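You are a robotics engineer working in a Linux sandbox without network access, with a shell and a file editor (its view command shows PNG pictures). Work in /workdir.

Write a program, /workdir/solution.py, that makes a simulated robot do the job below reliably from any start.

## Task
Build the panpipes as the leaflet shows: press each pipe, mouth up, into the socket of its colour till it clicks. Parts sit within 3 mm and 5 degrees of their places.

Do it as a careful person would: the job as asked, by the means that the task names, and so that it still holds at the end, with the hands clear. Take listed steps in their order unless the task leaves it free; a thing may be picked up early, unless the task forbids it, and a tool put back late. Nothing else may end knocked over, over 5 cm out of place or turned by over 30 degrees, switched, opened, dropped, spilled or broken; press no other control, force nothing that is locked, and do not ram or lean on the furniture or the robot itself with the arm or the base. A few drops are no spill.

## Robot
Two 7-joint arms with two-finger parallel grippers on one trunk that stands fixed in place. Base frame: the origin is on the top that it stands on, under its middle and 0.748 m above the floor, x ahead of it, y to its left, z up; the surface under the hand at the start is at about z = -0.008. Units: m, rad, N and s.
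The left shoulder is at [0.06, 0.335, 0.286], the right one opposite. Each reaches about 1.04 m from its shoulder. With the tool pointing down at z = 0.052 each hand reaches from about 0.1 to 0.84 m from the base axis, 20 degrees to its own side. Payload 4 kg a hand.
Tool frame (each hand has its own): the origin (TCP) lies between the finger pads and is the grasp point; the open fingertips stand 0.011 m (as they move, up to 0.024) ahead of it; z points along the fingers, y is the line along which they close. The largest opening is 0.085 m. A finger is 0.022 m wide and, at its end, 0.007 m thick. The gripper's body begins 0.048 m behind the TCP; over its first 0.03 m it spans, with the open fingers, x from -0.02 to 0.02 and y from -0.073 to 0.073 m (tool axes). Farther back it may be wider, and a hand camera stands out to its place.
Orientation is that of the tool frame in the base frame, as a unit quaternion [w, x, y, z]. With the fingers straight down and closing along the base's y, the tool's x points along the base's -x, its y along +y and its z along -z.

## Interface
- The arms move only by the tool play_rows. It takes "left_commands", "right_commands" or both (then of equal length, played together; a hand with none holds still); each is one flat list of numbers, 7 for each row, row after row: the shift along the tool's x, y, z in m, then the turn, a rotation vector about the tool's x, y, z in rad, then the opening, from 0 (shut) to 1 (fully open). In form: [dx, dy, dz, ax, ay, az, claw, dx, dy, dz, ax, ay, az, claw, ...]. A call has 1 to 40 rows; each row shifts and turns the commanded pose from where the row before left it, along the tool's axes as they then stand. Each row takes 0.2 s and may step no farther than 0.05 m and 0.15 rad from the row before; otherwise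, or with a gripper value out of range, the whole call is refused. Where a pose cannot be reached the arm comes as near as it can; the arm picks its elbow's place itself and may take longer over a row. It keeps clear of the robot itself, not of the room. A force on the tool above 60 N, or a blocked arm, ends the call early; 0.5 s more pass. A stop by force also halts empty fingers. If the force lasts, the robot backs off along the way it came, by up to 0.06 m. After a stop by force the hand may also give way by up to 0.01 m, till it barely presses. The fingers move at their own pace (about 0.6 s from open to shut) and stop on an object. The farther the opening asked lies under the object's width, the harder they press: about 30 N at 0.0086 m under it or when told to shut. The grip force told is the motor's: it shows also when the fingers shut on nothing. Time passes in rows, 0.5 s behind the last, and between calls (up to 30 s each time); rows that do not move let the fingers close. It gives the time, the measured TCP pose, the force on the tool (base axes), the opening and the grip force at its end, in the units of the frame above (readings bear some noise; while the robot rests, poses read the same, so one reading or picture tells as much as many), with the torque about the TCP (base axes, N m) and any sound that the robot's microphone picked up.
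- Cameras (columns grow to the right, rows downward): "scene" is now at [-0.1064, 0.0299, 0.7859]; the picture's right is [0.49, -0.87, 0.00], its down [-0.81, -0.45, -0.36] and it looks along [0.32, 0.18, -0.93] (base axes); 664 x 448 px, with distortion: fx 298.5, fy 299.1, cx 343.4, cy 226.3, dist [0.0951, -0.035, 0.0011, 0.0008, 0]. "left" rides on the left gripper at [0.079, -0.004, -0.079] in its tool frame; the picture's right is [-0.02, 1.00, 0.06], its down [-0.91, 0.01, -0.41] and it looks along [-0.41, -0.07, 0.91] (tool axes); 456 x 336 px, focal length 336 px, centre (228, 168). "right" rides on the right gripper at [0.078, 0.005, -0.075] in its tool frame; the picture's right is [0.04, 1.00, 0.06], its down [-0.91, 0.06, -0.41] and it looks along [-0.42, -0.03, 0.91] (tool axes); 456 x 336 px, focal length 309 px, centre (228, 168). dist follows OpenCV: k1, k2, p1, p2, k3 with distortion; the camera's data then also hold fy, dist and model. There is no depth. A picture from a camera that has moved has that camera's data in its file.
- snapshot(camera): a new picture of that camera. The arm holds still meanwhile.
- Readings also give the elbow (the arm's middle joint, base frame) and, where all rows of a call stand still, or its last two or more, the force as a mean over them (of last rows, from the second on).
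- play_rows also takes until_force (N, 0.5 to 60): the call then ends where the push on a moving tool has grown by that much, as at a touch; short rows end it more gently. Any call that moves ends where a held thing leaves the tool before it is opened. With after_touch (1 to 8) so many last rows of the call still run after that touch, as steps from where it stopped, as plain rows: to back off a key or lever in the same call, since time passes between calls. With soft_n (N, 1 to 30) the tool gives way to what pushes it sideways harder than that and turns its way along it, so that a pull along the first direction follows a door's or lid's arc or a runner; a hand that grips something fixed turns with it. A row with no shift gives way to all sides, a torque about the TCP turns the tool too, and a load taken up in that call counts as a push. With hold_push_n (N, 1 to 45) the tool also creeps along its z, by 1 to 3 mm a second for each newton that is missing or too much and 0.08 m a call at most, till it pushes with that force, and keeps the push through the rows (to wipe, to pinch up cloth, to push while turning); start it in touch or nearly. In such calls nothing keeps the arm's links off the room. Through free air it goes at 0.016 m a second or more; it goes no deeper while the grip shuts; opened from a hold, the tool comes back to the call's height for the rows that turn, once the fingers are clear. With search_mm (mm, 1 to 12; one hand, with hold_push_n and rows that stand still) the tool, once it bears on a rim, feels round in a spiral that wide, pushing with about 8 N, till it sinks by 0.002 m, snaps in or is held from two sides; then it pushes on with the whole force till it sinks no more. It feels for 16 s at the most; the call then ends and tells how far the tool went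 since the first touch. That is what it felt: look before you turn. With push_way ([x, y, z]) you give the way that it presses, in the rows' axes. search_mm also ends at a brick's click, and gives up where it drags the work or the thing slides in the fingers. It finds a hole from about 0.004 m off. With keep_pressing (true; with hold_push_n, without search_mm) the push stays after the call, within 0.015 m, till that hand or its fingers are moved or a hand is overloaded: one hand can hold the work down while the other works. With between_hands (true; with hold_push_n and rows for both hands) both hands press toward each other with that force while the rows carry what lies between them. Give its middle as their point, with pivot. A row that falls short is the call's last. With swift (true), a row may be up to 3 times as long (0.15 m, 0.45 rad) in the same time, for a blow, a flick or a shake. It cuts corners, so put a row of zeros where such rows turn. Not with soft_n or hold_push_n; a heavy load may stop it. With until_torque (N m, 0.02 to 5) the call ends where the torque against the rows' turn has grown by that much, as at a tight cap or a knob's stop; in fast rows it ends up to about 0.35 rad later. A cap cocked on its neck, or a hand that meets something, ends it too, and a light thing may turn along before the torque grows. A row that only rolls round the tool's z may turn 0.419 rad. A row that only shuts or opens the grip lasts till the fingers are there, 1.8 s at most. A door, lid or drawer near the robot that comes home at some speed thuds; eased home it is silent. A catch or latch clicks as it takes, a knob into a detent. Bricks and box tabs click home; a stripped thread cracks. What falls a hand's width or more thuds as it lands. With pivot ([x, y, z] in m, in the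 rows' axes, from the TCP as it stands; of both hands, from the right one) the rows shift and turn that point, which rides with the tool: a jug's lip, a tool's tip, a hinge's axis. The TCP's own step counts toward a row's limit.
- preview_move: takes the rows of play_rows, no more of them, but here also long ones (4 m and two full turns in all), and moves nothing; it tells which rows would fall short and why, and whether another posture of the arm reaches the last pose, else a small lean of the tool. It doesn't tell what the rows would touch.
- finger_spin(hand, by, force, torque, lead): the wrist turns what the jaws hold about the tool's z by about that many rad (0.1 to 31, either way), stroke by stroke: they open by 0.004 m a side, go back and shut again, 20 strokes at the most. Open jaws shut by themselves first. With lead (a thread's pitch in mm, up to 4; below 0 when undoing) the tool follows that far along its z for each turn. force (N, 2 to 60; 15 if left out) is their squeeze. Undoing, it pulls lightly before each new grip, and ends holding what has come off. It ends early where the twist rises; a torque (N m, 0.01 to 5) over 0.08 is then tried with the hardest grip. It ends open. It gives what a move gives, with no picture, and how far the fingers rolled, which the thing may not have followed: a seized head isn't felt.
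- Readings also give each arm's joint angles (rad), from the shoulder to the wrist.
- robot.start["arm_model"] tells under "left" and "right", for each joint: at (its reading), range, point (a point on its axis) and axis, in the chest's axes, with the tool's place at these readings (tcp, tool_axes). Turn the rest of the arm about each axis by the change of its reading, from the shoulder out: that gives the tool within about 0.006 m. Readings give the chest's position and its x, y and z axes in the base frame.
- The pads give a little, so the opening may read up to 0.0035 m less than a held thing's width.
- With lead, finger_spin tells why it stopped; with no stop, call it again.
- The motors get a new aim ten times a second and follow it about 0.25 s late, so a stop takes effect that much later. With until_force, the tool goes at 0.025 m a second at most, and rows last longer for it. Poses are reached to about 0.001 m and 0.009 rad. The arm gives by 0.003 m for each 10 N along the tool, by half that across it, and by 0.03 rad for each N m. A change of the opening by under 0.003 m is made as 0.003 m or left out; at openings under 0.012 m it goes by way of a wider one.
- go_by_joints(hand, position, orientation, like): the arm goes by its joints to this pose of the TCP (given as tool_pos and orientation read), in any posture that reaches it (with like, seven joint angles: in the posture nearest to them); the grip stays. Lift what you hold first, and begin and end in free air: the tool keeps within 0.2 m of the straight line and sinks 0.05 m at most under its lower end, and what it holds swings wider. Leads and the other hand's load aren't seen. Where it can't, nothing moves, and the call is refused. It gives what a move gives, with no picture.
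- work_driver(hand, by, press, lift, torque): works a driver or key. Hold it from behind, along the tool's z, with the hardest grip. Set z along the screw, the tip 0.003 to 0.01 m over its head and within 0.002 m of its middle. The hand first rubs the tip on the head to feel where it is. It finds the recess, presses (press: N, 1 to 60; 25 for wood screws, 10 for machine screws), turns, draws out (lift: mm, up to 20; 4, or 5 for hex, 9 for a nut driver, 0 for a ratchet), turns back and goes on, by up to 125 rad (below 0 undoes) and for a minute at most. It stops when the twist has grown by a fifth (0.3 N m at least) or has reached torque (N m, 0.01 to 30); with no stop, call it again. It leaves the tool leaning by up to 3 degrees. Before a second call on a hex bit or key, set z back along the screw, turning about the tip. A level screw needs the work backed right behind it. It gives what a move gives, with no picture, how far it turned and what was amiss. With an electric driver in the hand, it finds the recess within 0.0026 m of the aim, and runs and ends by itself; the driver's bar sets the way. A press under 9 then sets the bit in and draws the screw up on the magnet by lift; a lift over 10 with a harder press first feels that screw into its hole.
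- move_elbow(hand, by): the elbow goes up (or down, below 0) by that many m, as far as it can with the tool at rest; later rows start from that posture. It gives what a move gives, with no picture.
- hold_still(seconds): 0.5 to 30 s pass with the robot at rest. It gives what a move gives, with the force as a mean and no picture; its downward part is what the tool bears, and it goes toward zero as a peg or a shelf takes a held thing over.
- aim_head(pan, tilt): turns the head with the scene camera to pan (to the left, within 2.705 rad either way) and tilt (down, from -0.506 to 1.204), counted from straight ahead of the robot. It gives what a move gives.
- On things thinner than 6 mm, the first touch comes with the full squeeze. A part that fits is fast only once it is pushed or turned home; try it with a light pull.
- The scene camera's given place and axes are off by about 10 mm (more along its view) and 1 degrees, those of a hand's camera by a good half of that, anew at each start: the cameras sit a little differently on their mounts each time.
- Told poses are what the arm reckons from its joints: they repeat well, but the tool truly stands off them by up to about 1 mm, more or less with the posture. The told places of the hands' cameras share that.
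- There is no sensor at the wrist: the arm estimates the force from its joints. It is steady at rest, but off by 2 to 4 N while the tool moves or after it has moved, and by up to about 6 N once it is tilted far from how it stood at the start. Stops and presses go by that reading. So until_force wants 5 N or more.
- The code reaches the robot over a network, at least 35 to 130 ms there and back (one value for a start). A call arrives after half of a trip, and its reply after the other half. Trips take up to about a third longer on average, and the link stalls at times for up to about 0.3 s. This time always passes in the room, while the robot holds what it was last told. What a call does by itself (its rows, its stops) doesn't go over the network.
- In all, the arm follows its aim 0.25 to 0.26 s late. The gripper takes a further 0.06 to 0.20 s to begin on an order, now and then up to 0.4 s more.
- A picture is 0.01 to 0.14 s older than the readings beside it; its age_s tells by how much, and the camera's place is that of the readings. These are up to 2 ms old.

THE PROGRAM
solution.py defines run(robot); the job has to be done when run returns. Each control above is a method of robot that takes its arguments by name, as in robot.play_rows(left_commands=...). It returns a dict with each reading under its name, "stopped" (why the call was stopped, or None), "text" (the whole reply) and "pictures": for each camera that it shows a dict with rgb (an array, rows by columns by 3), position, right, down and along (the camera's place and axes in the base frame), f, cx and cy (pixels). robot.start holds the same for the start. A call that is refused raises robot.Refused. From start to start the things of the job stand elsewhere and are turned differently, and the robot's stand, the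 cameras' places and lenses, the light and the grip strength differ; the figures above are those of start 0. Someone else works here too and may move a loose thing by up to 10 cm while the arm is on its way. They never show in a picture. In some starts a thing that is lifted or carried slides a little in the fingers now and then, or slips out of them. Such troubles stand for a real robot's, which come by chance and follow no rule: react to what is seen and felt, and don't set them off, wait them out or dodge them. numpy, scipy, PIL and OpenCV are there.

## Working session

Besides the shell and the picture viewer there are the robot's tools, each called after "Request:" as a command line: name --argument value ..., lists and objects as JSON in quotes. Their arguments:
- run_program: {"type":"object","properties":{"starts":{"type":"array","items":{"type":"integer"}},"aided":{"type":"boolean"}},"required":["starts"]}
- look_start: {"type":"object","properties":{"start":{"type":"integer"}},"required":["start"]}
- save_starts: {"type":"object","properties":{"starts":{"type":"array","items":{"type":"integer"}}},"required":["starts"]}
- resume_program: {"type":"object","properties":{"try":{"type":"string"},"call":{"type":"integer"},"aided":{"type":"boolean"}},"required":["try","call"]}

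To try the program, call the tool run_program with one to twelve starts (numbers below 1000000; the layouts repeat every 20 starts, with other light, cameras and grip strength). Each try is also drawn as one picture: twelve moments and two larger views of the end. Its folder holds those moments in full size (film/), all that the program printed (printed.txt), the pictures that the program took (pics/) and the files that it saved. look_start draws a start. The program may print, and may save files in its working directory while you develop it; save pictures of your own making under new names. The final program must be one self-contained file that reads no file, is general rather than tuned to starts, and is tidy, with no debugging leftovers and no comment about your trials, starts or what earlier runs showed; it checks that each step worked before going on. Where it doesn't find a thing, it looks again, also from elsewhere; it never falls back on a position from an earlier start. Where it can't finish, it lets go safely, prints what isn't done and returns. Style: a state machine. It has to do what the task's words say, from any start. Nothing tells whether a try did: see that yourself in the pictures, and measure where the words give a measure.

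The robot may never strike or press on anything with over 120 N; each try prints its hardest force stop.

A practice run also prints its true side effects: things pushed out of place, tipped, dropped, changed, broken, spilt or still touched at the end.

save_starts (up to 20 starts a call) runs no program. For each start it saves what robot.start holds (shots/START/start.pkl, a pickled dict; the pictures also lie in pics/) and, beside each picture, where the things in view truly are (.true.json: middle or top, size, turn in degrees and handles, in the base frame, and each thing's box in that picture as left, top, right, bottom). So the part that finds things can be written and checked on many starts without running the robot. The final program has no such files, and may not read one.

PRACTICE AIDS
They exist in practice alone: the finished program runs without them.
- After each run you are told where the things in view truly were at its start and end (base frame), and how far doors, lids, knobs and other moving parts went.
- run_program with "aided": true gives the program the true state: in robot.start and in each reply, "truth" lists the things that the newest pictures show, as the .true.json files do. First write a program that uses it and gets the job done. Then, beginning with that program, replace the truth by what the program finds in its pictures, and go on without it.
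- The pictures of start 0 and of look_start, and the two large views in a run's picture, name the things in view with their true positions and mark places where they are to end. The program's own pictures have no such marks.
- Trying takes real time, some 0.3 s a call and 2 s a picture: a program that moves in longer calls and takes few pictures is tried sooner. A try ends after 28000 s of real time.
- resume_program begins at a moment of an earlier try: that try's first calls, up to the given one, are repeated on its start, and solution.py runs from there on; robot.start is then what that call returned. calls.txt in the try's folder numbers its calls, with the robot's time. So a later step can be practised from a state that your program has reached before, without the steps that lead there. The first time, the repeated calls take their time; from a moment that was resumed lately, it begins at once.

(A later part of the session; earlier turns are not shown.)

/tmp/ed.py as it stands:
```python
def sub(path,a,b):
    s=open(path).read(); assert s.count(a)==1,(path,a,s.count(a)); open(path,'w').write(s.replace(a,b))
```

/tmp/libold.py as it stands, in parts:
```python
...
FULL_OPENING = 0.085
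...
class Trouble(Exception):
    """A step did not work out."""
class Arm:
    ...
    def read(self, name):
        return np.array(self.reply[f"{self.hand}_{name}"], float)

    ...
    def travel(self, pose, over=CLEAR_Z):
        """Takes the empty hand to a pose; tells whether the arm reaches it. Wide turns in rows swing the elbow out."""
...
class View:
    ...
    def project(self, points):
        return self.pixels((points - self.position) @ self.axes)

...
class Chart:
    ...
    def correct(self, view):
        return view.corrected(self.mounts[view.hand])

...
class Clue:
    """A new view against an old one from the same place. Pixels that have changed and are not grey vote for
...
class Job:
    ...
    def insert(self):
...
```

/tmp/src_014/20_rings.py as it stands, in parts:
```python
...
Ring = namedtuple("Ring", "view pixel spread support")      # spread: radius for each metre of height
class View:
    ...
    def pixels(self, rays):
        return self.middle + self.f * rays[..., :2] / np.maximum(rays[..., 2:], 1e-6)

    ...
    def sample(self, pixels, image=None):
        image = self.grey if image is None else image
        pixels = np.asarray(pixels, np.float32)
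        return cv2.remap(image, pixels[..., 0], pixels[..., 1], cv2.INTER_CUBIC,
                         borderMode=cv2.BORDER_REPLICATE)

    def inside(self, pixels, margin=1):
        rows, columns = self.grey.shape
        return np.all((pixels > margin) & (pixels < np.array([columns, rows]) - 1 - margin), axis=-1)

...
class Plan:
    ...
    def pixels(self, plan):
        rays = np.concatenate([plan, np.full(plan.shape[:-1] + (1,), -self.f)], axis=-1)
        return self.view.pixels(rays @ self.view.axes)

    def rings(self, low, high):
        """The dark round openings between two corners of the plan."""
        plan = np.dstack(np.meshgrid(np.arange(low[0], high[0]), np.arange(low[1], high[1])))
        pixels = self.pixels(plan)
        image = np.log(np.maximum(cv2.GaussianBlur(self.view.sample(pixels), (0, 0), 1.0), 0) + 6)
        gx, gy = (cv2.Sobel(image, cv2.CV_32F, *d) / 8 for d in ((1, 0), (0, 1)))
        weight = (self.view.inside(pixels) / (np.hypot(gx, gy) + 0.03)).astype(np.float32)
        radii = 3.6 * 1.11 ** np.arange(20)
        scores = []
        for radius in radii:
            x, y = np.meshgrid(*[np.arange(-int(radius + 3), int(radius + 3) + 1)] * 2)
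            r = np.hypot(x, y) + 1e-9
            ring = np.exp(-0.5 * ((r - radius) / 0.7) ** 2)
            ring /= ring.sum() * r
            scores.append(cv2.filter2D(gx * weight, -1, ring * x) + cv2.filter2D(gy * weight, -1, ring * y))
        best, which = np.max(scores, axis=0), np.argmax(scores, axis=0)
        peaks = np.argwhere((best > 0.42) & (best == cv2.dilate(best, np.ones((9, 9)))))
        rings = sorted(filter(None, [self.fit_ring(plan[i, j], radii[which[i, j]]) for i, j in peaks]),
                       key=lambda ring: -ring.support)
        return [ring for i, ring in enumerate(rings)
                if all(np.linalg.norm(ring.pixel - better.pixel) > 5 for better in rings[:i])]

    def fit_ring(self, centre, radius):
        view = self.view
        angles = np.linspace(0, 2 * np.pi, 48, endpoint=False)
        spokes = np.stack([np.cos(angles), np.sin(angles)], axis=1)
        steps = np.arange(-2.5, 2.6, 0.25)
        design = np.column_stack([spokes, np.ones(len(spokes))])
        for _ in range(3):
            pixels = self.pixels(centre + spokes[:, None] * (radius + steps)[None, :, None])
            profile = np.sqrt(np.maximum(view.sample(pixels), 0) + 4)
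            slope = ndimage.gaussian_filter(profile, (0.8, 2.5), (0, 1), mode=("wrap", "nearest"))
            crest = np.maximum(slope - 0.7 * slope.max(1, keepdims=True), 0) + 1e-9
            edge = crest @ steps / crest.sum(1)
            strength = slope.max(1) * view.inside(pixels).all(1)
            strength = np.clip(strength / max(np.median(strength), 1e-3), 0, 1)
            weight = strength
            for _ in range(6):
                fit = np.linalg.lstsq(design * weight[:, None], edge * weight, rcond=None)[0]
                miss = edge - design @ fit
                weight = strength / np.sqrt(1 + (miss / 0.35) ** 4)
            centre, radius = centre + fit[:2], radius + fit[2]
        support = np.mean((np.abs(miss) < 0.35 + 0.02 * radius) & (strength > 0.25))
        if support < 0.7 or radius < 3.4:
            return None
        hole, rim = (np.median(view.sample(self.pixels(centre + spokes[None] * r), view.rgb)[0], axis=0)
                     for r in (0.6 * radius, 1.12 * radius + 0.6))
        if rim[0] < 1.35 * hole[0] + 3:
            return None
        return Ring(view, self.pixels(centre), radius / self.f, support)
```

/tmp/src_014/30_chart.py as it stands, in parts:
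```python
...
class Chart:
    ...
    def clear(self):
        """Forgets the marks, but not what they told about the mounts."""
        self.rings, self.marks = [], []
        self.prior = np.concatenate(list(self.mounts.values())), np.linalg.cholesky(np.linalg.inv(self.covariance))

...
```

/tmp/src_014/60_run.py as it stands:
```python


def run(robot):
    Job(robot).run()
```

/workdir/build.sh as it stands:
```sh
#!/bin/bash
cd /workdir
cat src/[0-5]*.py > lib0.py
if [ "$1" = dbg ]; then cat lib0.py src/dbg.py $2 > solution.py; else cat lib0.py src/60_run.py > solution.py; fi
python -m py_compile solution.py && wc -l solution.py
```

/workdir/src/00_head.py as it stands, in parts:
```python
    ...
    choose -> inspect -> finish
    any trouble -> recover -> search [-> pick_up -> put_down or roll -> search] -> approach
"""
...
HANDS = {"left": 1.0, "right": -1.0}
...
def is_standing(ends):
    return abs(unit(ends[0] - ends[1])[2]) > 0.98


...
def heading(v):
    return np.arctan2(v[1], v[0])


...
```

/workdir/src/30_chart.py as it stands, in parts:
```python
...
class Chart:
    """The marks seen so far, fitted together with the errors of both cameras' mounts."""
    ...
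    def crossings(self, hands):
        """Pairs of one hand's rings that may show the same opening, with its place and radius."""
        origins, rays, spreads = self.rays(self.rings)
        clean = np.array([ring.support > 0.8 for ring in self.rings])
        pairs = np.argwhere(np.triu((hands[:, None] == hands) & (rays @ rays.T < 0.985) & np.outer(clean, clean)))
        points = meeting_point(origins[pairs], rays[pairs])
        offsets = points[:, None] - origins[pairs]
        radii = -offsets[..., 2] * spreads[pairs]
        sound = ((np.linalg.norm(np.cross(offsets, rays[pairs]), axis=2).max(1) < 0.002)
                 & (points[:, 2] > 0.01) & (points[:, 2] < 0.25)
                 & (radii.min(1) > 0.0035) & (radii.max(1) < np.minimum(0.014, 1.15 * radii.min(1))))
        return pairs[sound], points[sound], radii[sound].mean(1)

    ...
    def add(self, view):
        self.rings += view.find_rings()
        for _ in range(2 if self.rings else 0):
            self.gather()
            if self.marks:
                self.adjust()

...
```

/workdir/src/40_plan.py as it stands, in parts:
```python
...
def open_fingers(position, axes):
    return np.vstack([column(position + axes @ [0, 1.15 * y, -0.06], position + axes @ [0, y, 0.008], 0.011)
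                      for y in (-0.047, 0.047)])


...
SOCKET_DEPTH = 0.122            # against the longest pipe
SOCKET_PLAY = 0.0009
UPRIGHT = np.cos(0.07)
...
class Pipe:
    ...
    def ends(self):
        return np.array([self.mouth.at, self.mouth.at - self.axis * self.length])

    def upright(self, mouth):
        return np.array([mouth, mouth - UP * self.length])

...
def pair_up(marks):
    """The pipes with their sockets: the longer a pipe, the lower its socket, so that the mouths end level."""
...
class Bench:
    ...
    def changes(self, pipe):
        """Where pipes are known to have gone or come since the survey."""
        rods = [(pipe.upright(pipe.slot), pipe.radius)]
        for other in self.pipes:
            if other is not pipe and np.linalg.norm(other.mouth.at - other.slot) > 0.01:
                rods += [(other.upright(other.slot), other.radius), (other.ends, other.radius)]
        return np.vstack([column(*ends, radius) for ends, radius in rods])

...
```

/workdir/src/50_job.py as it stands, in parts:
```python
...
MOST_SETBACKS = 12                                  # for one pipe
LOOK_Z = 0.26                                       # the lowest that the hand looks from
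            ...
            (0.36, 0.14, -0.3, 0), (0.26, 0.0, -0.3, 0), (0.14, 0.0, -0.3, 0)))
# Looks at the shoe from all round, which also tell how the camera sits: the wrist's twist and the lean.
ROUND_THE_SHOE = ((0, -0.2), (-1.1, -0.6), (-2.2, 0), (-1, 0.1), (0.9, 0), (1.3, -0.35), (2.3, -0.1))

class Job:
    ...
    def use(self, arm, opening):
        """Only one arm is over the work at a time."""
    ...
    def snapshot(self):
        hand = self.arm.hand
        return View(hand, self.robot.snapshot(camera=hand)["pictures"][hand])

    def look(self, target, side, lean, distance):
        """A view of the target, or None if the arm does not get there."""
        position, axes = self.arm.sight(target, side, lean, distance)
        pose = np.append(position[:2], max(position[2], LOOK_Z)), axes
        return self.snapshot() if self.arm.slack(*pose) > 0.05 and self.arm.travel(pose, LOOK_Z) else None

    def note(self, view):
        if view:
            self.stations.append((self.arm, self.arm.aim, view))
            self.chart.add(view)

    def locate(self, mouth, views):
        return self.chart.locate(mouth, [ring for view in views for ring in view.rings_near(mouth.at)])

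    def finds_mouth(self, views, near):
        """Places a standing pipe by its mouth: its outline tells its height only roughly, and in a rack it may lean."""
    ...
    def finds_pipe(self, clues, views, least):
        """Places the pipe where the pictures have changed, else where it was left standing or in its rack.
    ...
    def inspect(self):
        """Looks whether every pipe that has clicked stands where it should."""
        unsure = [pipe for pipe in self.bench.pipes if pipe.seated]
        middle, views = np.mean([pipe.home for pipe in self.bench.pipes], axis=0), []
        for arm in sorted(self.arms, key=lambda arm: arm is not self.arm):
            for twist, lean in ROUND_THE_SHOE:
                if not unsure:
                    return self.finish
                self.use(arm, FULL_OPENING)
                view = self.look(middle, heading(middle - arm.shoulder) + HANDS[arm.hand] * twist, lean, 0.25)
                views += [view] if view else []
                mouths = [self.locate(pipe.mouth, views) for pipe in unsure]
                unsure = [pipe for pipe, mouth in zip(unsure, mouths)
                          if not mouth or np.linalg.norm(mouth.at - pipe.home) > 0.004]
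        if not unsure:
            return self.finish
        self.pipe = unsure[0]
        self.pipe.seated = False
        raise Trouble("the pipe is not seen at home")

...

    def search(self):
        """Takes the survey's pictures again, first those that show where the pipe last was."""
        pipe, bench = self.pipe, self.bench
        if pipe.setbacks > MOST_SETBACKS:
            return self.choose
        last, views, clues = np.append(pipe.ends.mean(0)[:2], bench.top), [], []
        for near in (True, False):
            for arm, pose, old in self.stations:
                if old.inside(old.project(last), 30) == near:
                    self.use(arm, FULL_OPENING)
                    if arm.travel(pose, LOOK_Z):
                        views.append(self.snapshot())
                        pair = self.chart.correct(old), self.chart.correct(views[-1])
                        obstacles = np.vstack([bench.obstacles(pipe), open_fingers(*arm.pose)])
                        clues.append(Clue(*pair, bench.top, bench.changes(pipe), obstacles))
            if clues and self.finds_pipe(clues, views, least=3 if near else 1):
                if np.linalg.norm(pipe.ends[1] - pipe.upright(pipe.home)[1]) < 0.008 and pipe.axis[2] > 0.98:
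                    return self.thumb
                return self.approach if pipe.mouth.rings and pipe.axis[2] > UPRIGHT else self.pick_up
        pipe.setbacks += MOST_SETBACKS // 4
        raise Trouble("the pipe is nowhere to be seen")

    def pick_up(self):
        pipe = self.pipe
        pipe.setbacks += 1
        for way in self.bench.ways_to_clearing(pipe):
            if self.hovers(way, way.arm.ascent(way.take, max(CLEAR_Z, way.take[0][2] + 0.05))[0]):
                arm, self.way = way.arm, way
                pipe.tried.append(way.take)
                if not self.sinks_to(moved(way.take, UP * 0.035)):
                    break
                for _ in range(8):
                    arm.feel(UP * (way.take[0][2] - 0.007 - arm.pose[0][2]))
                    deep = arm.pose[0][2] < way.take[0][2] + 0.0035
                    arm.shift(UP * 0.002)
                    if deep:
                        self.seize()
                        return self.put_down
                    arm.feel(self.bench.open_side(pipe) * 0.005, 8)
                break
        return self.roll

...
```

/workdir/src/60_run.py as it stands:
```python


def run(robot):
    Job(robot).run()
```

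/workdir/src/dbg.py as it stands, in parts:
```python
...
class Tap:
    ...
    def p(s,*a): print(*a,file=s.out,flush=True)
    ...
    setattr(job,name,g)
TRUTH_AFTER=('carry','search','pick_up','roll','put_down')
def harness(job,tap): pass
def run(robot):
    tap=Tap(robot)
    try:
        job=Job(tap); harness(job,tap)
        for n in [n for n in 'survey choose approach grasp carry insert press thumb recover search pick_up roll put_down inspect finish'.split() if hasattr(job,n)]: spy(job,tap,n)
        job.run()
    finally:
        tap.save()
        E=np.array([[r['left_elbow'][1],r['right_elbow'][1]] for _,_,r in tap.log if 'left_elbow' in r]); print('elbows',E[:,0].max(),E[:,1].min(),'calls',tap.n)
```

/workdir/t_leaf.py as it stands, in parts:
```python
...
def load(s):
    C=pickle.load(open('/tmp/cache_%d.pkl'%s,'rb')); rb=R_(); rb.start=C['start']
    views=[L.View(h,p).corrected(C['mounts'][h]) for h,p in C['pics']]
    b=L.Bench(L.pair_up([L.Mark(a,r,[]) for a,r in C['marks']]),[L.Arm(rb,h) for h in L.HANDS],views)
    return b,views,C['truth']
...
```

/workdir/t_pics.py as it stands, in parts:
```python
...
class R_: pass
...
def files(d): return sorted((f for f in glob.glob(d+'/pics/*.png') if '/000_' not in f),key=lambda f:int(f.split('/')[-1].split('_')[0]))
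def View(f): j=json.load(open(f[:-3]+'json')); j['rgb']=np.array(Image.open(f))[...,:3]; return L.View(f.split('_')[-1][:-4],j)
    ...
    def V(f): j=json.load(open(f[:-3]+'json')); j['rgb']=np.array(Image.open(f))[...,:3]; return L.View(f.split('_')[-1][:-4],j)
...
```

```bash
cd /workdir && export OMP_NUM_THREADS=1 && python - <<'E'
from ed import sub
f='src/20_rings.py'
sub(f,"radii = 3.6 * 1.11 ** np.arange(20)","radii = 2.6 * 1.11 ** np.arange(23)")
s=open(f).read(); i=s.index('    def fit_ring(')
s=s[:i]+'''    def fit_ring(self, centre, radius):
        """The ring near a rough circle, or None if there is no round edge from dark to light."""
        view = self.view
        angles = np.linspace(0, 2 * np.pi, 48, endpoint=False)
        spokes = np.stack([np.cos(angles), np.sin(angles)], axis=1)
        steps = np.arange(-2.5, 2.6, 0.25)
        design = np.column_stack([spokes, np.ones(len(spokes))])

        def across(radius):
            return self.pixels(centre + spokes[:, None] * (radius + steps)[None, :, None])

        def steepest(slope):
            crest = np.maximum(slope - 0.7 * slope.max(-1, keepdims=True), 0) + 1e-9
            return crest @ steps / crest.sum(-1)

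        for _ in range(3):
            profile = np.sqrt(np.maximum(view.sample(across(radius)), 0) + 4)
            slope = ndimage.gaussian_filter(profile, (0.8, 2.5), (0, 1), mode=("wrap", "nearest"))
            edge = steepest(slope)
            strength = slope.max(1) * view.inside(across(radius)).all(1)
            strength = np.clip(strength / max(np.median(strength), 1e-3), 0, 1)
            weight = strength
            for _ in range(6):
                fit = np.linalg.lstsq(design * weight[:, None], edge * weight, rcond=None)[0]
                miss = edge - design @ fit
                weight = strength / np.sqrt(1 + (miss / 0.35) ** 4)
            centre, radius = centre + fit[:2], radius + fit[2]
        support = np.mean((np.abs(miss) < 0.35 + 0.02 * radius) & (strength > 0.25))
        if support < 0.7 or radius < 2:
            return None

        # blur spreads the rim's light into the hole; only in linear light does the edge keep its place
        light = np.median(np.maximum(view.sample(across(radius + 0.7)), 0), axis=0) ** 2.2
        radius += 0.7 + steepest(ndimage.gaussian_filter1d(light, 2.5, order=1, mode="nearest"))
        hole, rim = (np.median(view.sample(self.pixels(centre + spokes[None] * r), view.rgb)[0], axis=0)
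                     for r in (0.5 * radius, 1.12 * radius + 0.3))
        if rim[0] < 1.35 * hole[0] + 3:
            return None
        return Ring(view, self.pixels(centre), radius / self.f, support)
'''
open(f,'w').write(s)
sub('src/30_chart.py','radii.min(1) > 0.0035','radii.min(1) > 0.004')
sub('src/40_plan.py','SOCKET_PLAY = 0.0009','SOCKET_PLAY = 0.0012')
E
./build.sh
cat > t_surv.py <<'E'
"""Survey regression: LIB part [glob]."""
import sys,glob,json,importlib,numpy as np,time
sys.path.insert(0,'/tmp')
import t_pics; L=t_pics.L=importlib.import_module(sys.argv[1])
dirs=[d for g in (sys.argv[3:] or ['runs/013_start[59]','runs/014_start12','runs/014_start[47]','runs/01[5-7]*']) for d in sorted(glob.glob(g))]
for d in dirs[int(sys.argv[2])::2] if sys.argv[2]!='-' else dirs:
    fs=t_pics.files(d); ch=L.Chart(); t0=time.time()
    for f in fs[:28]: ch.add(t_pics.View(f))
    P=L.pair_up(ch.marks); err=''
    try:
        T={t['name']:t for f in glob.glob('shots/%s/pics/*.true.json'%d.split('start')[-1]) for t in json.load(open(f))['things']}
        e=np.array([np.append(p.slot-np.append(T[k]['centre'][:2],T[k]['foot_top_z'][1]),[2*p.radius-T[k]['size'][0],p.length-T[k]['size'][2]]) for p in P for k in [p.colour+' banded pipe'] if k in T]); err='err %s dia %.1f'%((abs(e).max(0)*1e3).round(1),e[:,3].mean()*1e3)
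    except Exception as x: err=repr(x)[:40]
    print(d[5:].ljust(12),'rings',len(ch.rings),'marks',len(ch.marks),'mouth',[len(p.mouth.rings) for p in P],'sock',min([len(p.socket.rings) for p in P],default=0),'r %.1f'%(P[0].mouth.radius*1e3 if P else 0),'doubt %.1f'%(max(ch.doubt.values())*1e3),err,flush=True)
E
(python t_surv.py libold - > /tmp/o.txt 2>&1 & python t_surv.py lib0 - > /tmp/n.txt 2>&1; wait); paste -d'\n' /tmp/o.txt /tmp/n.txt
```

```text
1405 solution.py
013_start5   rings 182 marks 14 mouth [7, 6, 6, 5, 6, 6, 5] sock 11 r 4.9 doubt 3.5 err [1.2 1.  1.8 1.2 1.2] dia -0.8
013_start5   rings 278 marks 14 mouth [7, 6, 6, 4, 6, 6, 5] sock 10 r 5.7 doubt 3.5 err [1.2 1.  1.8 0.6 1.4] dia -0.3
013_start9   rings 187 marks 14 mouth [9, 7, 6, 6, 5, 6, 4] sock 12 r 4.9 doubt 3.4 err [1.  0.9 0.8 0.8 0.5] dia -0.2
013_start9   rings 259 marks 14 mouth [9, 7, 6, 6, 5, 6, 4] sock 11 r 5.4 doubt 3.4 err [1.  0.9 0.8 0.7 0.5] dia -0.2
014_start12  rings 198 marks 15 mouth [6, 7, 5, 6, 6, 5, 6] sock 14 r 5.7 doubt 3.4 err [0.5 0.6 0.8 0.5 0.5] dia 0.2
014_start12  rings 302 marks 14 mouth [6, 7, 5, 6, 6, 5, 6] sock 14 r 6.0 doubt 3.4 err [0.5 0.6 0.8 0.4 0.5] dia 0.1
014_start4   rings 201 marks 14 mouth [7, 6, 6, 6, 6, 6, 5] sock 14 r 4.9 doubt 3.5 err [0.8 1.1 0.5 0.7 0.6] dia -0.5
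014_start4   rings 298 marks 14 mouth [7, 6, 6, 6, 6, 6, 5] sock 14 r 5.6 doubt 3.5 err [0.8 1.1 0.5 0.5 0.6] dia -0.2
014_start7   rings 198 marks 14 mouth [8, 8, 5, 5, 6, 6, 4] sock 15 r 4.8 doubt 3.5 err [0.9 1.2 1.1 0.9 1.5] dia -0.6
014_start7   rings 284 marks 14 mouth [8, 8, 5, 5, 6, 6, 4] sock 13 r 5.6 doubt 3.5 err [0.9 1.2 1.1 0.5 1.4] dia -0.1
015_start1   rings 214 marks 14 mouth [6, 6, 6, 6, 6, 6, 5] sock 14 r 4.9 doubt 3.5 err [0.6 0.5 0.9 1.3 0.7] dia -0.6
015_start1   rings 314 marks 14 mouth [6, 6, 6, 6, 6, 6, 5] sock 14 r 5.2 doubt 3.5 err [0.6 0.5 0.9 0.7 0.7] dia -0.3
015_start13  rings 199 marks 13 mouth [] sock 0 r 0.0 doubt 3.5 ValueError('zero-size array to reduction
015_start13  rings 299 marks 13 mouth [] sock 0 r 0.0 doubt 3.5 ValueError('zero-size array to reduction
015_start3   rings 179 marks 15 mouth [8, 9, 6, 3, 4, 5, 4] sock 9 r 5.3 doubt 3.5 err [0.5 0.7 0.9 0.5 0.3] dia -0.2
015_start3   rings 230 marks 15 mouth [8, 9, 6, 3, 4, 5, 4] sock 9 r 6.0 doubt 3.5 err [0.5 0.7 0.9 0.5 0.3] dia 0.0
015_start6   rings 221 marks 14 mouth [7, 9, 8, 6, 5, 5, 4] sock 13 r 4.3 doubt 3.6 err [0.8 0.7 1.7 1.2 1.1] dia -0.8
015_start6   rings 349 marks 14 mouth [8, 9, 8, 6, 5, 5, 4] sock 13 r 5.3 doubt 3.6 err [0.8 0.7 1.7 0.8 1.1] dia -0.2
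016_start0   rings 195 marks 14 mouth [9, 6, 5, 6, 3, 6, 4] sock 13 r 5.3 doubt 3.4 err [0.5 0.6 0.3 0.8 0.9] dia -0.2
016_start0   rings 277 marks 14 mouth [9, 6, 5, 6, 3, 6, 4] sock 13 r 5.9 doubt 3.4 err [0.5 0.6 0.3 0.6 0.9] dia -0.1
016_start10  rings 202 marks 14 mouth [8, 8, 6, 7, 7, 3, 6] sock 14 r 5.5 doubt 3.4 err [1.1 1.2 1.8 0.5 0.5] dia -0.0
016_start10  rings 250 marks 14 mouth [8, 8, 6, 7, 7, 3, 6] sock 14 r 5.9 doubt 3.4 err [1.1 1.2 1.8 0.5 0.5] dia -0.0
016_start11  rings 213 marks 14 mouth [11, 6, 6, 5, 7, 6, 6] sock 16 r 5.0 doubt 3.5 err [0.7 0.7 0.9 1.6 0.7] dia -0.9
016_start11  rings 276 marks 14 mouth [12, 6, 6, 5, 7, 6, 6] sock 16 r 5.4 doubt 3.5 err [0.7 0.7 0.8 0.8 0.7] dia -0.3
016_start2   rings 205 marks 14 mouth [6, 6, 7, 6, 6, 5, 4] sock 12 r 4.6 doubt 3.5 err [0.8 0.7 1.  1.4 0.8] dia -0.9
016_start2   rings 305 marks 14 mouth [6, 6, 7, 6, 6, 5, 4] sock 12 r 5.4 doubt 3.5 err [0.8 0.7 1.  0.6 0.8] dia -0.2
016_start26  rings 224 marks 14 mouth [8, 9, 7, 6, 6, 6, 4] sock 15 r 5.4 doubt 3.5 err [1.  0.6 0.9 0.5 1.3] dia -0.0
016_start26  rings 290 marks 14 mouth [7, 9, 7, 6, 6, 6, 4] sock 15 r 5.7 doubt 3.5 err [0.9 0.6 0.9 0.5 1.3] dia 0.0
016_start8   rings 177 marks 14 mouth [6, 6, 6, 6, 6, 5, 2] sock 13 r 5.0 doubt 3.6 err [0.9 0.8 0.9 0.8 0.7] dia -0.4
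016_start8   rings 225 marks 14 mouth [6, 6, 6, 6, 6, 5, 2] sock 13 r 5.4 doubt 3.6 err [0.9 0.8 0.9 0.6 0.7] dia -0.1
017_start140 rings 205 marks 14 mouth [10, 8, 7, 5, 3, 7, 6] sock 11 r 4.8 doubt 3.5 err [0.7 0.7 0.7 1.2 1.5] dia -0.7
017_start140 rings 291 marks 14 mouth [11, 8, 7, 5, 3, 7, 6] sock 11 r 5.7 doubt 3.5 err [0.7 0.7 0.7 0.6 1.5] dia -0.1
017_start141 rings 224 marks 14 mouth [2, 5, 7, 6, 7, 6, 6] sock 14 r 3.8 doubt 3.5 err [0.9 0.8 1.5 1.5 1.1] dia -0.9
017_start141 rings 294 marks 14 mouth [8, 6, 7, 6, 7, 6, 6] sock 14 r 4.7 doubt 3.5 err [0.5 0.8 1.5 0.8 1. ] dia -0.3
017_start142 rings 192 marks 14 mouth [6, 7, 6, 6, 6, 6, 4] sock 14 r 4.4 doubt 3.5 err [0.9 0.5 0.8 0.9 0.9] dia -0.5
017_start142 rings 250 marks 14 mouth [6, 7, 6, 6, 6, 6, 4] sock 14 r 5.4 doubt 3.5 err [0.9 0.5 0.8 0.5 0.9] dia -0.2
017_start143 rings 203 marks 15 mouth [8, 8, 9, 4, 5, 5, 4] sock 12 r 5.4 doubt 3.6 err [0.3 1.  0.9 0.8 0.7] dia -0.4
017_start143 rings 273 marks 15 mouth [8, 8, 9, 4, 5, 5, 4] sock 12 r 6.0 doubt 3.6 err [0.3 1.  0.9 0.6 0.7] dia -0.1
017_start144 rings 195 marks 14 mouth [7, 7, 6, 6, 6, 4, 5] sock 12 r 5.3 doubt 3.5 err [0.7 0.5 1.  0.5 1.1] dia -0.1
017_start144 rings 313 marks 14 mouth [7, 7, 6, 6, 6, 4, 5] sock 12 r 5.8 doubt 3.5 err [0.7 0.5 1.  0.5 1.1] dia -0.1
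017_start145 rings 222 marks 14 mouth [8, 7, 7, 5, 6, 6, 5] sock 16 r 5.3 doubt 3.5 err [0.7 0.8 1.  0.7 1.2] dia -0.3
017_start145 rings 334 marks 14 mouth [8, 7, 7, 5, 6, 6, 5] sock 16 r 5.8 doubt 3.5 err [0.7 0.8 1.  0.5 1.2] dia -0.2
017_start146 rings 207 marks 14 mouth [7, 7, 6, 6, 6, 6, 4] sock 15 r 4.6 doubt 3.5 err [0.7 0.6 1.1 0.8 1. ] dia -0.4
017_start146 rings 315 marks 14 mouth [7, 7, 6, 6, 6, 6, 4] sock 15 r 5.5 doubt 3.5 err [0.7 0.6 1.1 0.6 1. ] dia -0.2
017_start147 rings 178 marks 14 mouth [5, 5, 6, 5, 6, 5, 2] sock 11 r 4.9 doubt 3.5 err [0.6 0.5 0.4 0.6 2.1] dia -0.2
017_start147 rings 210 marks 14 mouth [6, 5, 6, 5, 6, 5, 2] sock 11 r 5.7 doubt 3.5 err [0.6 0.5 0.4 0.4 2.1] dia -0.0
```

```bash
cd /workdir && export OMP_NUM_THREADS=1 && python - <<'E'
from ed import sub
f='src/50_job.py'
sub('src/40_plan.py','SOCKET_PLAY = 0.0012','SOCKET_PLAY = 0.0011')
s=open(f).read().replace('ROUND_THE_SHOE','ALL_ROUND'); open(f,'w').write(s)
sub(f,'# Looks at the shoe from all round,','# Looks at a place from all round,')
sub(f,'''    def note(self, view):''','''    def looks_round(self, target, distance, arms):
        for arm, (twist, lean) in itertools.product(arms, ALL_ROUND):
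            self.use(arm, FULL_OPENING)
            view = self.look(target, heading(target - arm.shoulder) + HANDS[arm.hand] * twist, lean, distance)
            if view:
                yield view

    def note(self, view):''')
sub(f,'''        for arm in sorted(self.arms, key=lambda arm: arm is not self.arm):
            for twist, lean in ALL_ROUND:
                if not unsure:
                    return self.finish
                self.use(arm, FULL_OPENING)
                view = self.look(middle, heading(middle - arm.shoulder) + HANDS[arm.hand] * twist, lean, 0.25)
                views += [view] if view else []
                mouths = [self.locate(pipe.mouth, views) for pipe in unsure]
                unsure = [pipe for pipe, mouth in zip(unsure, mouths)
                          if not mouth or np.linalg.norm(mouth.at - pipe.home) > 0.004]
        if not unsure:
''','''        for view in self.looks_round(middle, 0.25, sorted(self.arms, key=lambda arm: arm is not self.arm)):
            views.append(view)
            mouths = [self.locate(pipe.mouth, views) for pipe in unsure]
            unsure = [pipe for pipe, mouth in zip(unsure, mouths)
                      if not mouth or np.linalg.norm(mouth.at - pipe.home) > 0.004]
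            if not unsure:
                break
        if not unsure:
''')
s=open(f).read(); i=s.index('    def search(self):'); j=s.index('    def pick_up(self):')
s=s[:i]+'''    def search(self):
        """Takes the survey's pictures again, first those that show where the pipe last was."""
        pipe, bench = self.pipe, self.bench
        if pipe.setbacks > MOST_SETBACKS:
            return self.choose
        last, views, clues = np.append(pipe.ends.mean(0)[:2], bench.top), [], []
        for near in (True, False):
            for arm, pose, old in self.stations:
                if old.inside(old.project(last), 30) == near:
                    self.use(arm, FULL_OPENING)
                    if arm.travel(pose, LOOK_Z):
                        views.append(self.snapshot())
                        pair = self.chart.correct(old), self.chart.correct(views[-1])
                        obstacles = np.vstack([bench.obstacles(pipe), open_fingers(*arm.pose)])
                        clues.append(Clue(*pair, bench.top, bench.changes(pipe), obstacles))
            if clues and self.finds_pipe(clues, views, least=3 if near else 1):
                return self.resume
        return self.peer

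    def peer(self):
        """Looks from new sides for the mouth, where the pipe last was and in its rack."""
        pipe = self.pipe
        for near in (pipe.mouth.at, pipe.slot):
            arm = min(self.arms, key=lambda arm: np.linalg.norm(arm.shoulder - near))
            if self.finds_mouth(self.looks_round(np.append(near[:2], max(near[2], 0.15)), 0.28, [arm]), near):
                return self.resume
        pipe.setbacks += MOST_SETBACKS // 4
        raise Trouble("the pipe is nowhere to be seen")

    def resume(self):
        """Goes on from how the pipe has been found: in its socket, standing with its mouth up, or otherwise."""
        pipe = self.pipe
        if np.linalg.norm(pipe.ends[1] - pipe.upright(pipe.home)[1]) < 0.008 and is_standing(pipe.ends):
            return self.thumb
        return self.approach if pipe.mouth.rings and pipe.axis[2] > UPRIGHT else self.pick_up

'''+s[j:]
open(f,'w').write(s)
sub('src/00_head.py','any trouble -> recover -> search [-> pick_up -> put_down or roll -> search] -> approach','''any trouble -> recover -> search [-> peer] -> resume -> approach, thumb or pick_up
    pick_up -> put_down or roll -> search''')
E
cat > src/x_blind.py <<'E'

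def harness(job,tap):
    """Makes the first look and the search fail for two pipes, so that peer is exercised."""
    finds,approach=job.finds_pipe,job.approach; victims={'purple','red'}; blind=set()
    def a():
        if job.pipe.colour in victims: victims.remove(job.pipe.colour); blind.add(1); raise Trouble('test blind')
        return approach()
    a.__name__='approach'; job.approach=a
    search=job.search
    def s():
        if blind: blind.clear(); return job.peer
        return search()
    s.__name__='search'; job.search=s
E
sed -i "s/recover search pick_up/recover search peer resume pick_up/; s/TRUTH_AFTER=('carry','search',/TRUTH_AFTER=('carry','peer','search',/" src/dbg.py
./build.sh dbg src/x_blind.py
```

```text
1488 solution.py
```

Request:
run_program --starts '[141,248,230,205,213,272]' --aided true

```text
start 141: the program ran to its end; ended at 600 s after 378 calls; force stops 0; side effects: none; picture: runs/022_start141/film.png
truly, at the start (base frame, m): red banded pipe middle [0.329, 0.25, 0.091], turned -81.0 degrees; orange banded pipe middle [0.3, -0.181, 0.082], turned -81.0 degrees; yellow banded pipe middle [0.348, -0.173, 0.075], turned -81.0 degrees; green banded pipe middle [0.281, 0.242, 0.072], turned -81.0 degrees; teal banded pipe middle [0.252, -0.188, 0.065], turned -81.0 degrees; blue banded pipe middle [0.233, 0.234, 0.06], turned -81.0 degrees; purple banded pipe middle [0.185, 0.226, 0.055], turned -81.0 degrees; leaflet middle [0.498, -0.041, 0.136], turned -80.0 degrees; panpipe shoe middle [0.223, 0.02, 0.065], turned -81.0 degrees; washing-up liquid middle [0.499, -0.441, 0.111], turned 129.0 degrees
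truly, at the end (base frame, m): red banded pipe middle [0.214, 0.079, 0.104], turned -41.0 degrees; orange banded pipe middle [0.218, 0.057, 0.112], turned -31.0 degrees; yellow banded pipe middle [0.221, 0.035, 0.12], turned -141.0 degrees; green banded pipe middle [0.225, 0.015, 0.123], turned -161.0 degrees; teal banded pipe middle [0.228, -0.005, 0.13], turned -21.0 degrees; blue banded pipe middle [0.231, -0.024, 0.135], turned 39.0 degrees; purple banded pipe middle [0.234, -0.042, 0.14], turned 39.0 degrees; washing-up liquid middle [0.499, -0.441, 0.111], turned 129.0 degrees
approach (purple): test blind
approach (red): test blind
All pipes have clicked home.
elbows 0.4971 -0.357 calls 378

start 248: the program ran to its end; ended at 565 s after 379 calls; force stops 0; side effects: none; picture: runs/022_start248/film.png
truly, at the start (base frame, m): red banded pipe middle [0.407, 0.263, 0.085], turned -95.0 degrees; orange banded pipe middle [0.27, -0.146, 0.076], turned -95.0 degrees; yellow banded pipe middle [0.319, -0.151, 0.069], turned -95.0 degrees; green banded pipe middle [0.359, 0.267, 0.065], turned -95.0 degrees; teal banded pipe middle [0.261, 0.276, 0.059], turned -95.0 degrees; blue banded pipe middle [0.31, 0.272, 0.054], turned -95.0 degrees; purple banded pipe middle [0.222, -0.142, 0.049], turned -95.0 degrees; leaflet middle [0.572, -0.087, 0.122], turned -87.0 degrees; panpipe shoe middle [0.247, 0.067, 0.059], turned -95.0 degrees; chalk box middle [0.196, 0.529, 0.049], turned -67.0 degrees
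truly, at the end (base frame, m): red banded pipe middle [0.252, 0.127, 0.098], turned -60.0 degrees; orange banded pipe middle [0.25, 0.104, 0.107], turned -51.0 degrees; yellow banded pipe middle [0.248, 0.083, 0.114], turned -150.0 degrees; green banded pipe middle [0.246, 0.062, 0.118], turned -160.0 degrees; teal banded pipe middle [0.245, 0.042, 0.124], turned 30.0 degrees; blue banded pipe middle [0.243, 0.022, 0.13], turned -150.0 degrees; purple banded pipe middle [0.241, 0.004, 0.135], turned -140.0 degrees; chalk box middle [0.196, 0.529, 0.049], turned -67.0 degrees
approach (purple): test blind
approach (red): test blind
All pipes have clicked home.
elbows 0.5441 -0.4132 calls 379

start 230: the program ran to its end; ended at 757 s after 503 calls; force stops 0; side effects: none; picture: runs/022_start230/film.png
truly, at the start (base frame, m): red banded pipe middle [0.246, -0.256, 0.093], turned -98.0 degrees; orange banded pipe middle [0.412, 0.144, 0.084], turned -98.0 degrees; yellow banded pipe middle [0.298, -0.264, 0.076], turned -98.0 degrees; green banded pipe middle [0.256, 0.167, 0.072], turned -98.0 degrees; teal banded pipe middle [0.36, 0.151, 0.065], turned -98.0 degrees; blue banded pipe middle [0.308, 0.159, 0.059], turned -98.0 degrees; purple banded pipe middle [0.195, -0.249, 0.054], turned -98.0 degrees; leaflet middle [0.492, -0.18, 0.123], turned -82.0 degrees; panpipe shoe middle [0.235, -0.042, 0.065], turned -98.0 degrees
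truly, at the end (base frame, m): red banded pipe middle [0.244, 0.022, 0.107], turned -38.0 degrees; orange banded pipe middle [0.241, -0.002, 0.116], turned -67.0 degrees; yellow banded pipe middle [0.237, -0.025, 0.124], turned -76.0 degrees; green banded pipe middle [0.234, -0.047, 0.127], turned -155.0 degrees; teal banded pipe middle [0.231, -0.068, 0.134], turned -157.0 degrees; blue banded pipe middle [0.228, -0.089, 0.14], turned -157.0 degrees; purple banded pipe middle [0.225, -0.108, 0.146], turned -137.0 degrees; leaflet middle [0.492, -0.18, 0.123], turned -82.0 degrees
approach (purple): test blind
carry (yellow): the pipe slipped out of the fingers
approach (red): test blind
All pipes have clicked home.
elbows 0.366 -0.458 calls 503

start 205: the program ran to its end; ended at 1059 s after 671 calls; force stops 0; side effects: none; picture: runs/022_start205/film.png
truly, at the start (base frame, m): red banded pipe middle [0.314, 0.236, 0.1], turned -80.0 degrees; orange banded pipe middle [0.283, -0.196, 0.09], turned -80.0 degrees; yellow banded pipe middle [0.335, -0.187, 0.082], turned -80.0 degrees; green banded pipe middle [0.157, 0.208, 0.079], turned -80.0 degrees; teal banded pipe middle [0.262, 0.227, 0.072], turned -80.0 degrees; blue banded pipe middle [0.209, 0.217, 0.066], turned -80.0 degrees; purple banded pipe middle [0.231, -0.205, 0.06], turned -80.0 degrees; leaflet middle [0.529, 0.013, 0.124], turned -86.0 degrees; washing-up liquid middle [0.513, -0.395, 0.111], turned 157.0 degrees; panpipe shoe middle [0.204, 0.003, 0.072], turned -80.0 degrees
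truly, at the end (base frame, m): red banded pipe middle [0.193, 0.067, 0.114], turned -43.0 degrees; orange banded pipe middle [0.197, 0.043, 0.123], turned -25.0 degrees; yellow banded pipe middle [0.201, 0.02, 0.131], turned -134.0 degrees; green banded pipe middle [0.205, -0.002, 0.135], turned 144.0 degrees; teal banded pipe middle [0.209, -0.023, 0.142], turned -160.0 degrees; blue banded pipe middle [0.212, -0.044, 0.148], turned 40.0 degrees; purple banded pipe middle [0.216, -0.064, 0.153], turned -100.0 degrees; washing-up liquid middle [0.513, -0.395, 0.111], turned 157.0 degrees
approach (purple): test blind
carry (green): the pipe slipped out of the fingers
approach (red): test blind
All pipes have clicked home.
elbows 0.3911 -0.421 calls 671

start 213: the program ran to its end; ended at 522 s after 378 calls; force stops 0; side effects: none; picture: runs/022_start213/film.png
truly, at the start (base frame, m): red banded pipe middle [0.304, -0.071, 0.093], turned -83.0 degrees; orange banded pipe middle [0.254, -0.077, 0.085], turned -83.0 degrees; yellow banded pipe middle [0.304, 0.352, 0.077], turned -83.0 degrees; green banded pipe middle [0.255, 0.346, 0.074], turned -83.0 degrees; teal banded pipe middle [0.156, 0.334, 0.067], turned -83.0 degrees; blue banded pipe middle [0.205, 0.34, 0.062], turned -83.0 degrees; purple banded pipe middle [0.205, -0.083, 0.057], turned -83.0 degrees; leaflet middle [0.502, 0.157, 0.14], turned -86.0 degrees; panpipe shoe middle [0.186, 0.126, 0.067], turned -83.0 degrees
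truly, at the end (base frame, m): red banded pipe middle [0.304, -0.071, 0.093], turned -83.0 degrees; orange banded pipe middle [0.254, -0.077, 0.085], turned -83.0 degrees; yellow banded pipe middle [0.304, 0.352, 0.077], turned -83.0 degrees; green banded pipe middle [0.255, 0.346, 0.074], turned -83.0 degrees; teal banded pipe middle [0.156, 0.334, 0.067], turned -83.0 degrees; blue banded pipe middle [0.205, 0.34, 0.062], turned -83.0 degrees; purple banded pipe middle [0.205, -0.083, 0.057], turned -83.0 degrees
survey: looking again
survey: looking again
survey: looking again
survey: not all pipes and sockets were found
Not pressed home: purple, blue, teal, green, yellow, orange, red
elbows 0.474 -0.3939 calls 378

start 272: the program ran to its end; ended at 588 s after 357 calls; force stops 0; side effects: none; picture: runs/022_start272/film.png
truly, at the start (base frame, m): red banded pipe middle [0.289, 0.189, 0.101], turned -93.0 degrees; orange banded pipe middle [0.159, -0.225, 0.091], turned -93.0 degrees; yellow banded pipe middle [0.213, -0.228, 0.083], turned -93.0 degrees; green banded pipe middle [0.235, 0.192, 0.079], turned -93.0 degrees; teal banded pipe middle [0.126, 0.197, 0.072], turned -93.0 degrees; blue banded pipe middle [0.18, 0.195, 0.066], turned -93.0 degrees; purple banded pipe middle [0.105, -0.222, 0.06], turned -93.0 degrees; leaflet middle [0.477, -0.069, 0.128], turned -100.0 degrees; panpipe shoe middle [0.127, -0.013, 0.072], turned -93.0 degrees
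truly, at the end (base frame, m): red banded pipe middle [0.131, 0.054, 0.116], turned -57.0 degrees; orange banded pipe middle [0.13, 0.029, 0.125], turned -57.0 degrees; yellow banded pipe middle [0.128, 0.005, 0.133], turned 33.0 degrees; green banded pipe middle [0.127, -0.018, 0.137], turned -156.0 degrees; teal banded pipe middle [0.126, -0.041, 0.144], turned 33.0 degrees; blue banded pipe middle [0.125, -0.062, 0.15], turned 33.0 degrees; purple banded pipe middle [0.124, -0.083, 0.156], turned -127.0 degrees; kitchen roll middle [0.26, 0.532, 0.112], turned 48.0 degrees
approach (purple): test blind
approach (red): test blind
All pipes have clicked home.
elbows 0.4192 -0.5609 calls 357
```

```bash
cd /workdir && export OMP_NUM_THREADS=1 && ./build.sh && cat > t_marks.py <<'E'
import sys
from t_pics import *
d=sys.argv[1]; fs=files(d); ch=L.Chart(); V=[View(f) for f in fs[:int(sys.argv[2])]]
for v in V: ch.add(v)
print(ch.doubt,len(L.pair_up(ch.marks)))
for m in sorted(ch.marks,key=lambda m:m.at[1]): print(m.at,'%.4f'%m.radius,len(m.rings),sum(r.view.hand=='left' for r in m.rings))
ims=[]
for i in map(int,sys.argv[3:]):
    v=V[i]; im=np.clip(v.rgb*1.3,0,255).astype(np.uint8).copy(); own=[id(r) for m in ch.marks for r in m.rings]
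    for r in ch.rings:
        if r.view is v: cv2.circle(im,tuple(int(x) for x in r.pixel.round()),2,(0,255,0) if id(r) in own else (255,0,0),-1)
    ims.append(im)
if ims: cv2.imwrite('/tmp/m.png',np.vstack([np.hstack(ims[i:i+3]) for i in range(0,len(ims),3)])[...,::-1])
E
python t_marks.py runs/022_start213 28 14 15 16 17 18 19 20 3 4; python t_marks.py runs/022_start213 90; awk '/^==/{s=$0} / el -0\.(4[6-9]|5)/{print s,$0}' runs/022_start272/dbg.txt | sed -E 's/ F .* el / el /' | cut -c1-200; awk '/^== peer/{p=1} /^== resume/{p=0} p' runs/022_start272/dbg.txt | sed -E 's/ F .* el / el /' | cut -c1-160 | head -24
```

```text
1424 solution.py
{'left': np.float64(0.003517873591514407), 'right': np.float64(0.0035414609906361874)} 0
[ 0.205 -0.083  0.103] 0.0052 6 1
[ 0.254 -0.077  0.159] 0.0072 5 1
[ 0.304 -0.071  0.176] 0.0077 4 1
[0.194 0.063 0.118] 0.0085 19 11
[0.192 0.081 0.108] 0.0089 18 11
[0.189 0.101 0.096] 0.0093 19 11
[0.187 0.121 0.083] 0.0096 18 10
[0.184 0.142 0.076] 0.0101 19 11
[0.182 0.164 0.061] 0.0104 15 9
[0.179 0.187 0.044] 0.0108 11 8
[0.205 0.34  0.112] 0.0059 3 3
[0.254 0.346 0.136] 0.0066 4 4
[0.304 0.352 0.142] 0.0070 3 3
{'left': np.float64(0.0032518291780542045), 'right': np.float64(0.003303699905812896)} 0
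[ 0.205 -0.083  0.102] 0.0052 18 5
[ 0.254 -0.077  0.159] 0.0072 15 4
[ 0.304 -0.071  0.176] 0.0076 14 3
[0.194 0.063 0.118] 0.0085 58 32
[0.192 0.081 0.108] 0.0089 56 33
[0.189 0.101 0.096] 0.0093 59 34
[0.187 0.121 0.084] 0.0096 55 30
[0.184 0.142 0.077] 0.0101 61 37
[0.182 0.164 0.061] 0.0104 49 29
[0.179 0.187 0.044] 0.0108 36 26
[0.205 0.339 0.112] 0.0065 13 12
[0.255 0.345 0.137] 0.0067 11 11
[0.304 0.351 0.144] 0.0070 9 9
== survey   # 2 5.1 play r [0.4566, -0.2953, 0.3604] el -0.486 q [-0.77, 0.55, -1.46, 1.43, 0.55, 1.63, 2.51]  
== peer purple  # 136 202.4 go_b r [0.1017, -0.2044, 0.3602] el -0.560 q [1.24, -0.61, -0.02, 2.08, 0.01, 1.48, -0.08]  
== peer purple  # 138 203.7 play r [0.1024, -0.2056, 0.3259] el -0.561 q [1.23, -0.62, -0.01, 2.18, 0.0, 1.38, -0.07]  
== peer purple  # 140 204.9 play r [0.1018, -0.2058, 0.3602] el -0.560 q [1.22, -0.61, -0.02, 2.08, 0.0, 1.48, -0.06]  
== peer purple  # 144 219.3 go_b r [0.0588, -0.2427, 0.3601] el -0.555 q [1.55, -0.56, -0.0, 2.05, -0.0, 1.66, 1.83]  
== peer purple  # 146 223.8 go_b r [0.06, -0.1729, 0.3599] el -0.462 q [1.56, -0.32, -0.07, 1.94, 0.03, 1.6, 0.56]  
== peer purple  # 150 226.4 play r [0.0588, -0.1737, 0.3607] el -0.463 q [1.57, -0.32, -0.06, 1.94, 0.03, 1.6, 0.55]  
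== peer purple  # 156 238.2 go_b r [0.0943, -0.2119, 0.3598] el -0.485 q [1.9, -0.4, -0.08, 2.04, 0.27, 1.68, -2.08]  
== peer purple  # 158 239.5 play r [0.0945, -0.2109, 0.3264] el -0.479 q [1.88, -0.38, -0.1, 2.14, 0.26, 1.57, -2.12]  
== peer purple  # 162 242.6 play r [0.1272, -0.2475, 0.3239] el -0.529 q [1.55, -0.5, 0.2, 2.14, 0.15, 1.57, -2.51]  
== approach purple  # 165 244.3 play r [0.127, -0.2479, 0.3598] el -0.531 q [1.55, -0.5, 0.19, 2.03, 0.15, 1.69, -2.5]  
== peer purple
 # 135 195.2 play r [0.1457, -0.0293, 0.3595] el -0.312 q [1.32, 0.05, -0.04, 1.65, 0.07, 1.51, -2.31]  
 # 136 202.4 go_b r [0.1017, -0.2044, 0.3602] el -0.560 q [1.24, -0.61, -0.02, 2.08, 0.01, 1.48, -0.08]  
 # 138 203.7 play r [0.1024, -0.2056, 0.3259] el -0.561 q [1.23, -0.62, -0.01, 2.18, 0.0, 1.38, -0.07]  
 # 139 snap right
 # 140 204.9 play r [0.1018, -0.2058, 0.3602] el -0.560 q [1.22, -0.61, -0.02, 2.08, 0.0, 1.48, -0.06]  
 # 141 213.5 go_b r [0.1331, -0.27, 0.3604] el -0.301 q [-0.34, -0.25, 0.03, 2.07, -0.28, 1.85, 2.64]  
 # 142 preview right hand would fall short: row 2 (row 2: the arm would meet the robot's body; short by 0.019 m and 0.0 rad; no clear posture reaches the last p
 # 143 preview right hand would fall short: row 3, 4, 5 (row 3: the arm would meet the robot's body; short by 0.02 m and 0.279 rad; no clear posture reaches the
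 # 144 219.3 go_b r [0.0588, -0.2427, 0.3601] el -0.555 q [1.55, -0.56, -0.0, 2.05, -0.0, 1.66, 1.83]  
 # 145 preview right hand would fall short: row 2 (row 2: the arm would meet the robot's body; short by 0.023 m and 0.0 rad; no clear posture reaches the last p
 # 146 223.8 go_b r [0.06, -0.1729, 0.3599] el -0.462 q [1.56, -0.32, -0.07, 1.94, 0.03, 1.6, 0.56]  
 # 148 225.3 play r [0.0588, -0.1731, 0.3134] el -0.455 q [1.58, -0.3, -0.06, 2.08, 0.04, 1.44, 0.54]  
 # 149 snap right
 # 150 226.4 play r [0.0588, -0.1737, 0.3607] el -0.463 q [1.57, -0.32, -0.06, 1.94, 0.03, 1.6, 0.55]  
 # 151 230.7 go_b r [0.1495, -0.1994, 0.3596] el -0.458 q [0.92, -0.38, -0.02, 1.97, -0.01, 1.55, -0.67]  
 # 153 232.2 play r [0.1499, -0.2004, 0.32] el -0.455 q [0.92, -0.37, -0.03, 2.1, -0.01, 1.42, -0.66]  
 # 154 snap right
 # 155 233.3 play r [0.15, -0.2003, 0.3606] el -0.458 q [0.91, -0.38, -0.03, 1.97, -0.01, 1.55, -0.66]  
 # 156 238.2 go_b r [0.0943, -0.2119, 0.3598] el -0.485 q [1.9, -0.4, -0.08, 2.04, 0.27, 1.68, -2.08]  
 # 158 239.5 play r [0.0945, -0.2109, 0.3264] el -0.479 q [1.88, -0.38, -0.1, 2.14, 0.26, 1.57, -2.12]  
 # 159 snap right
 # 162 242.6 play r [0.1272, -0.2475, 0.3239] el -0.529 q [1.55, -0.5, 0.2, 2.14, 0.15, 1.57, -2.51]  
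 # 163 snap right
```

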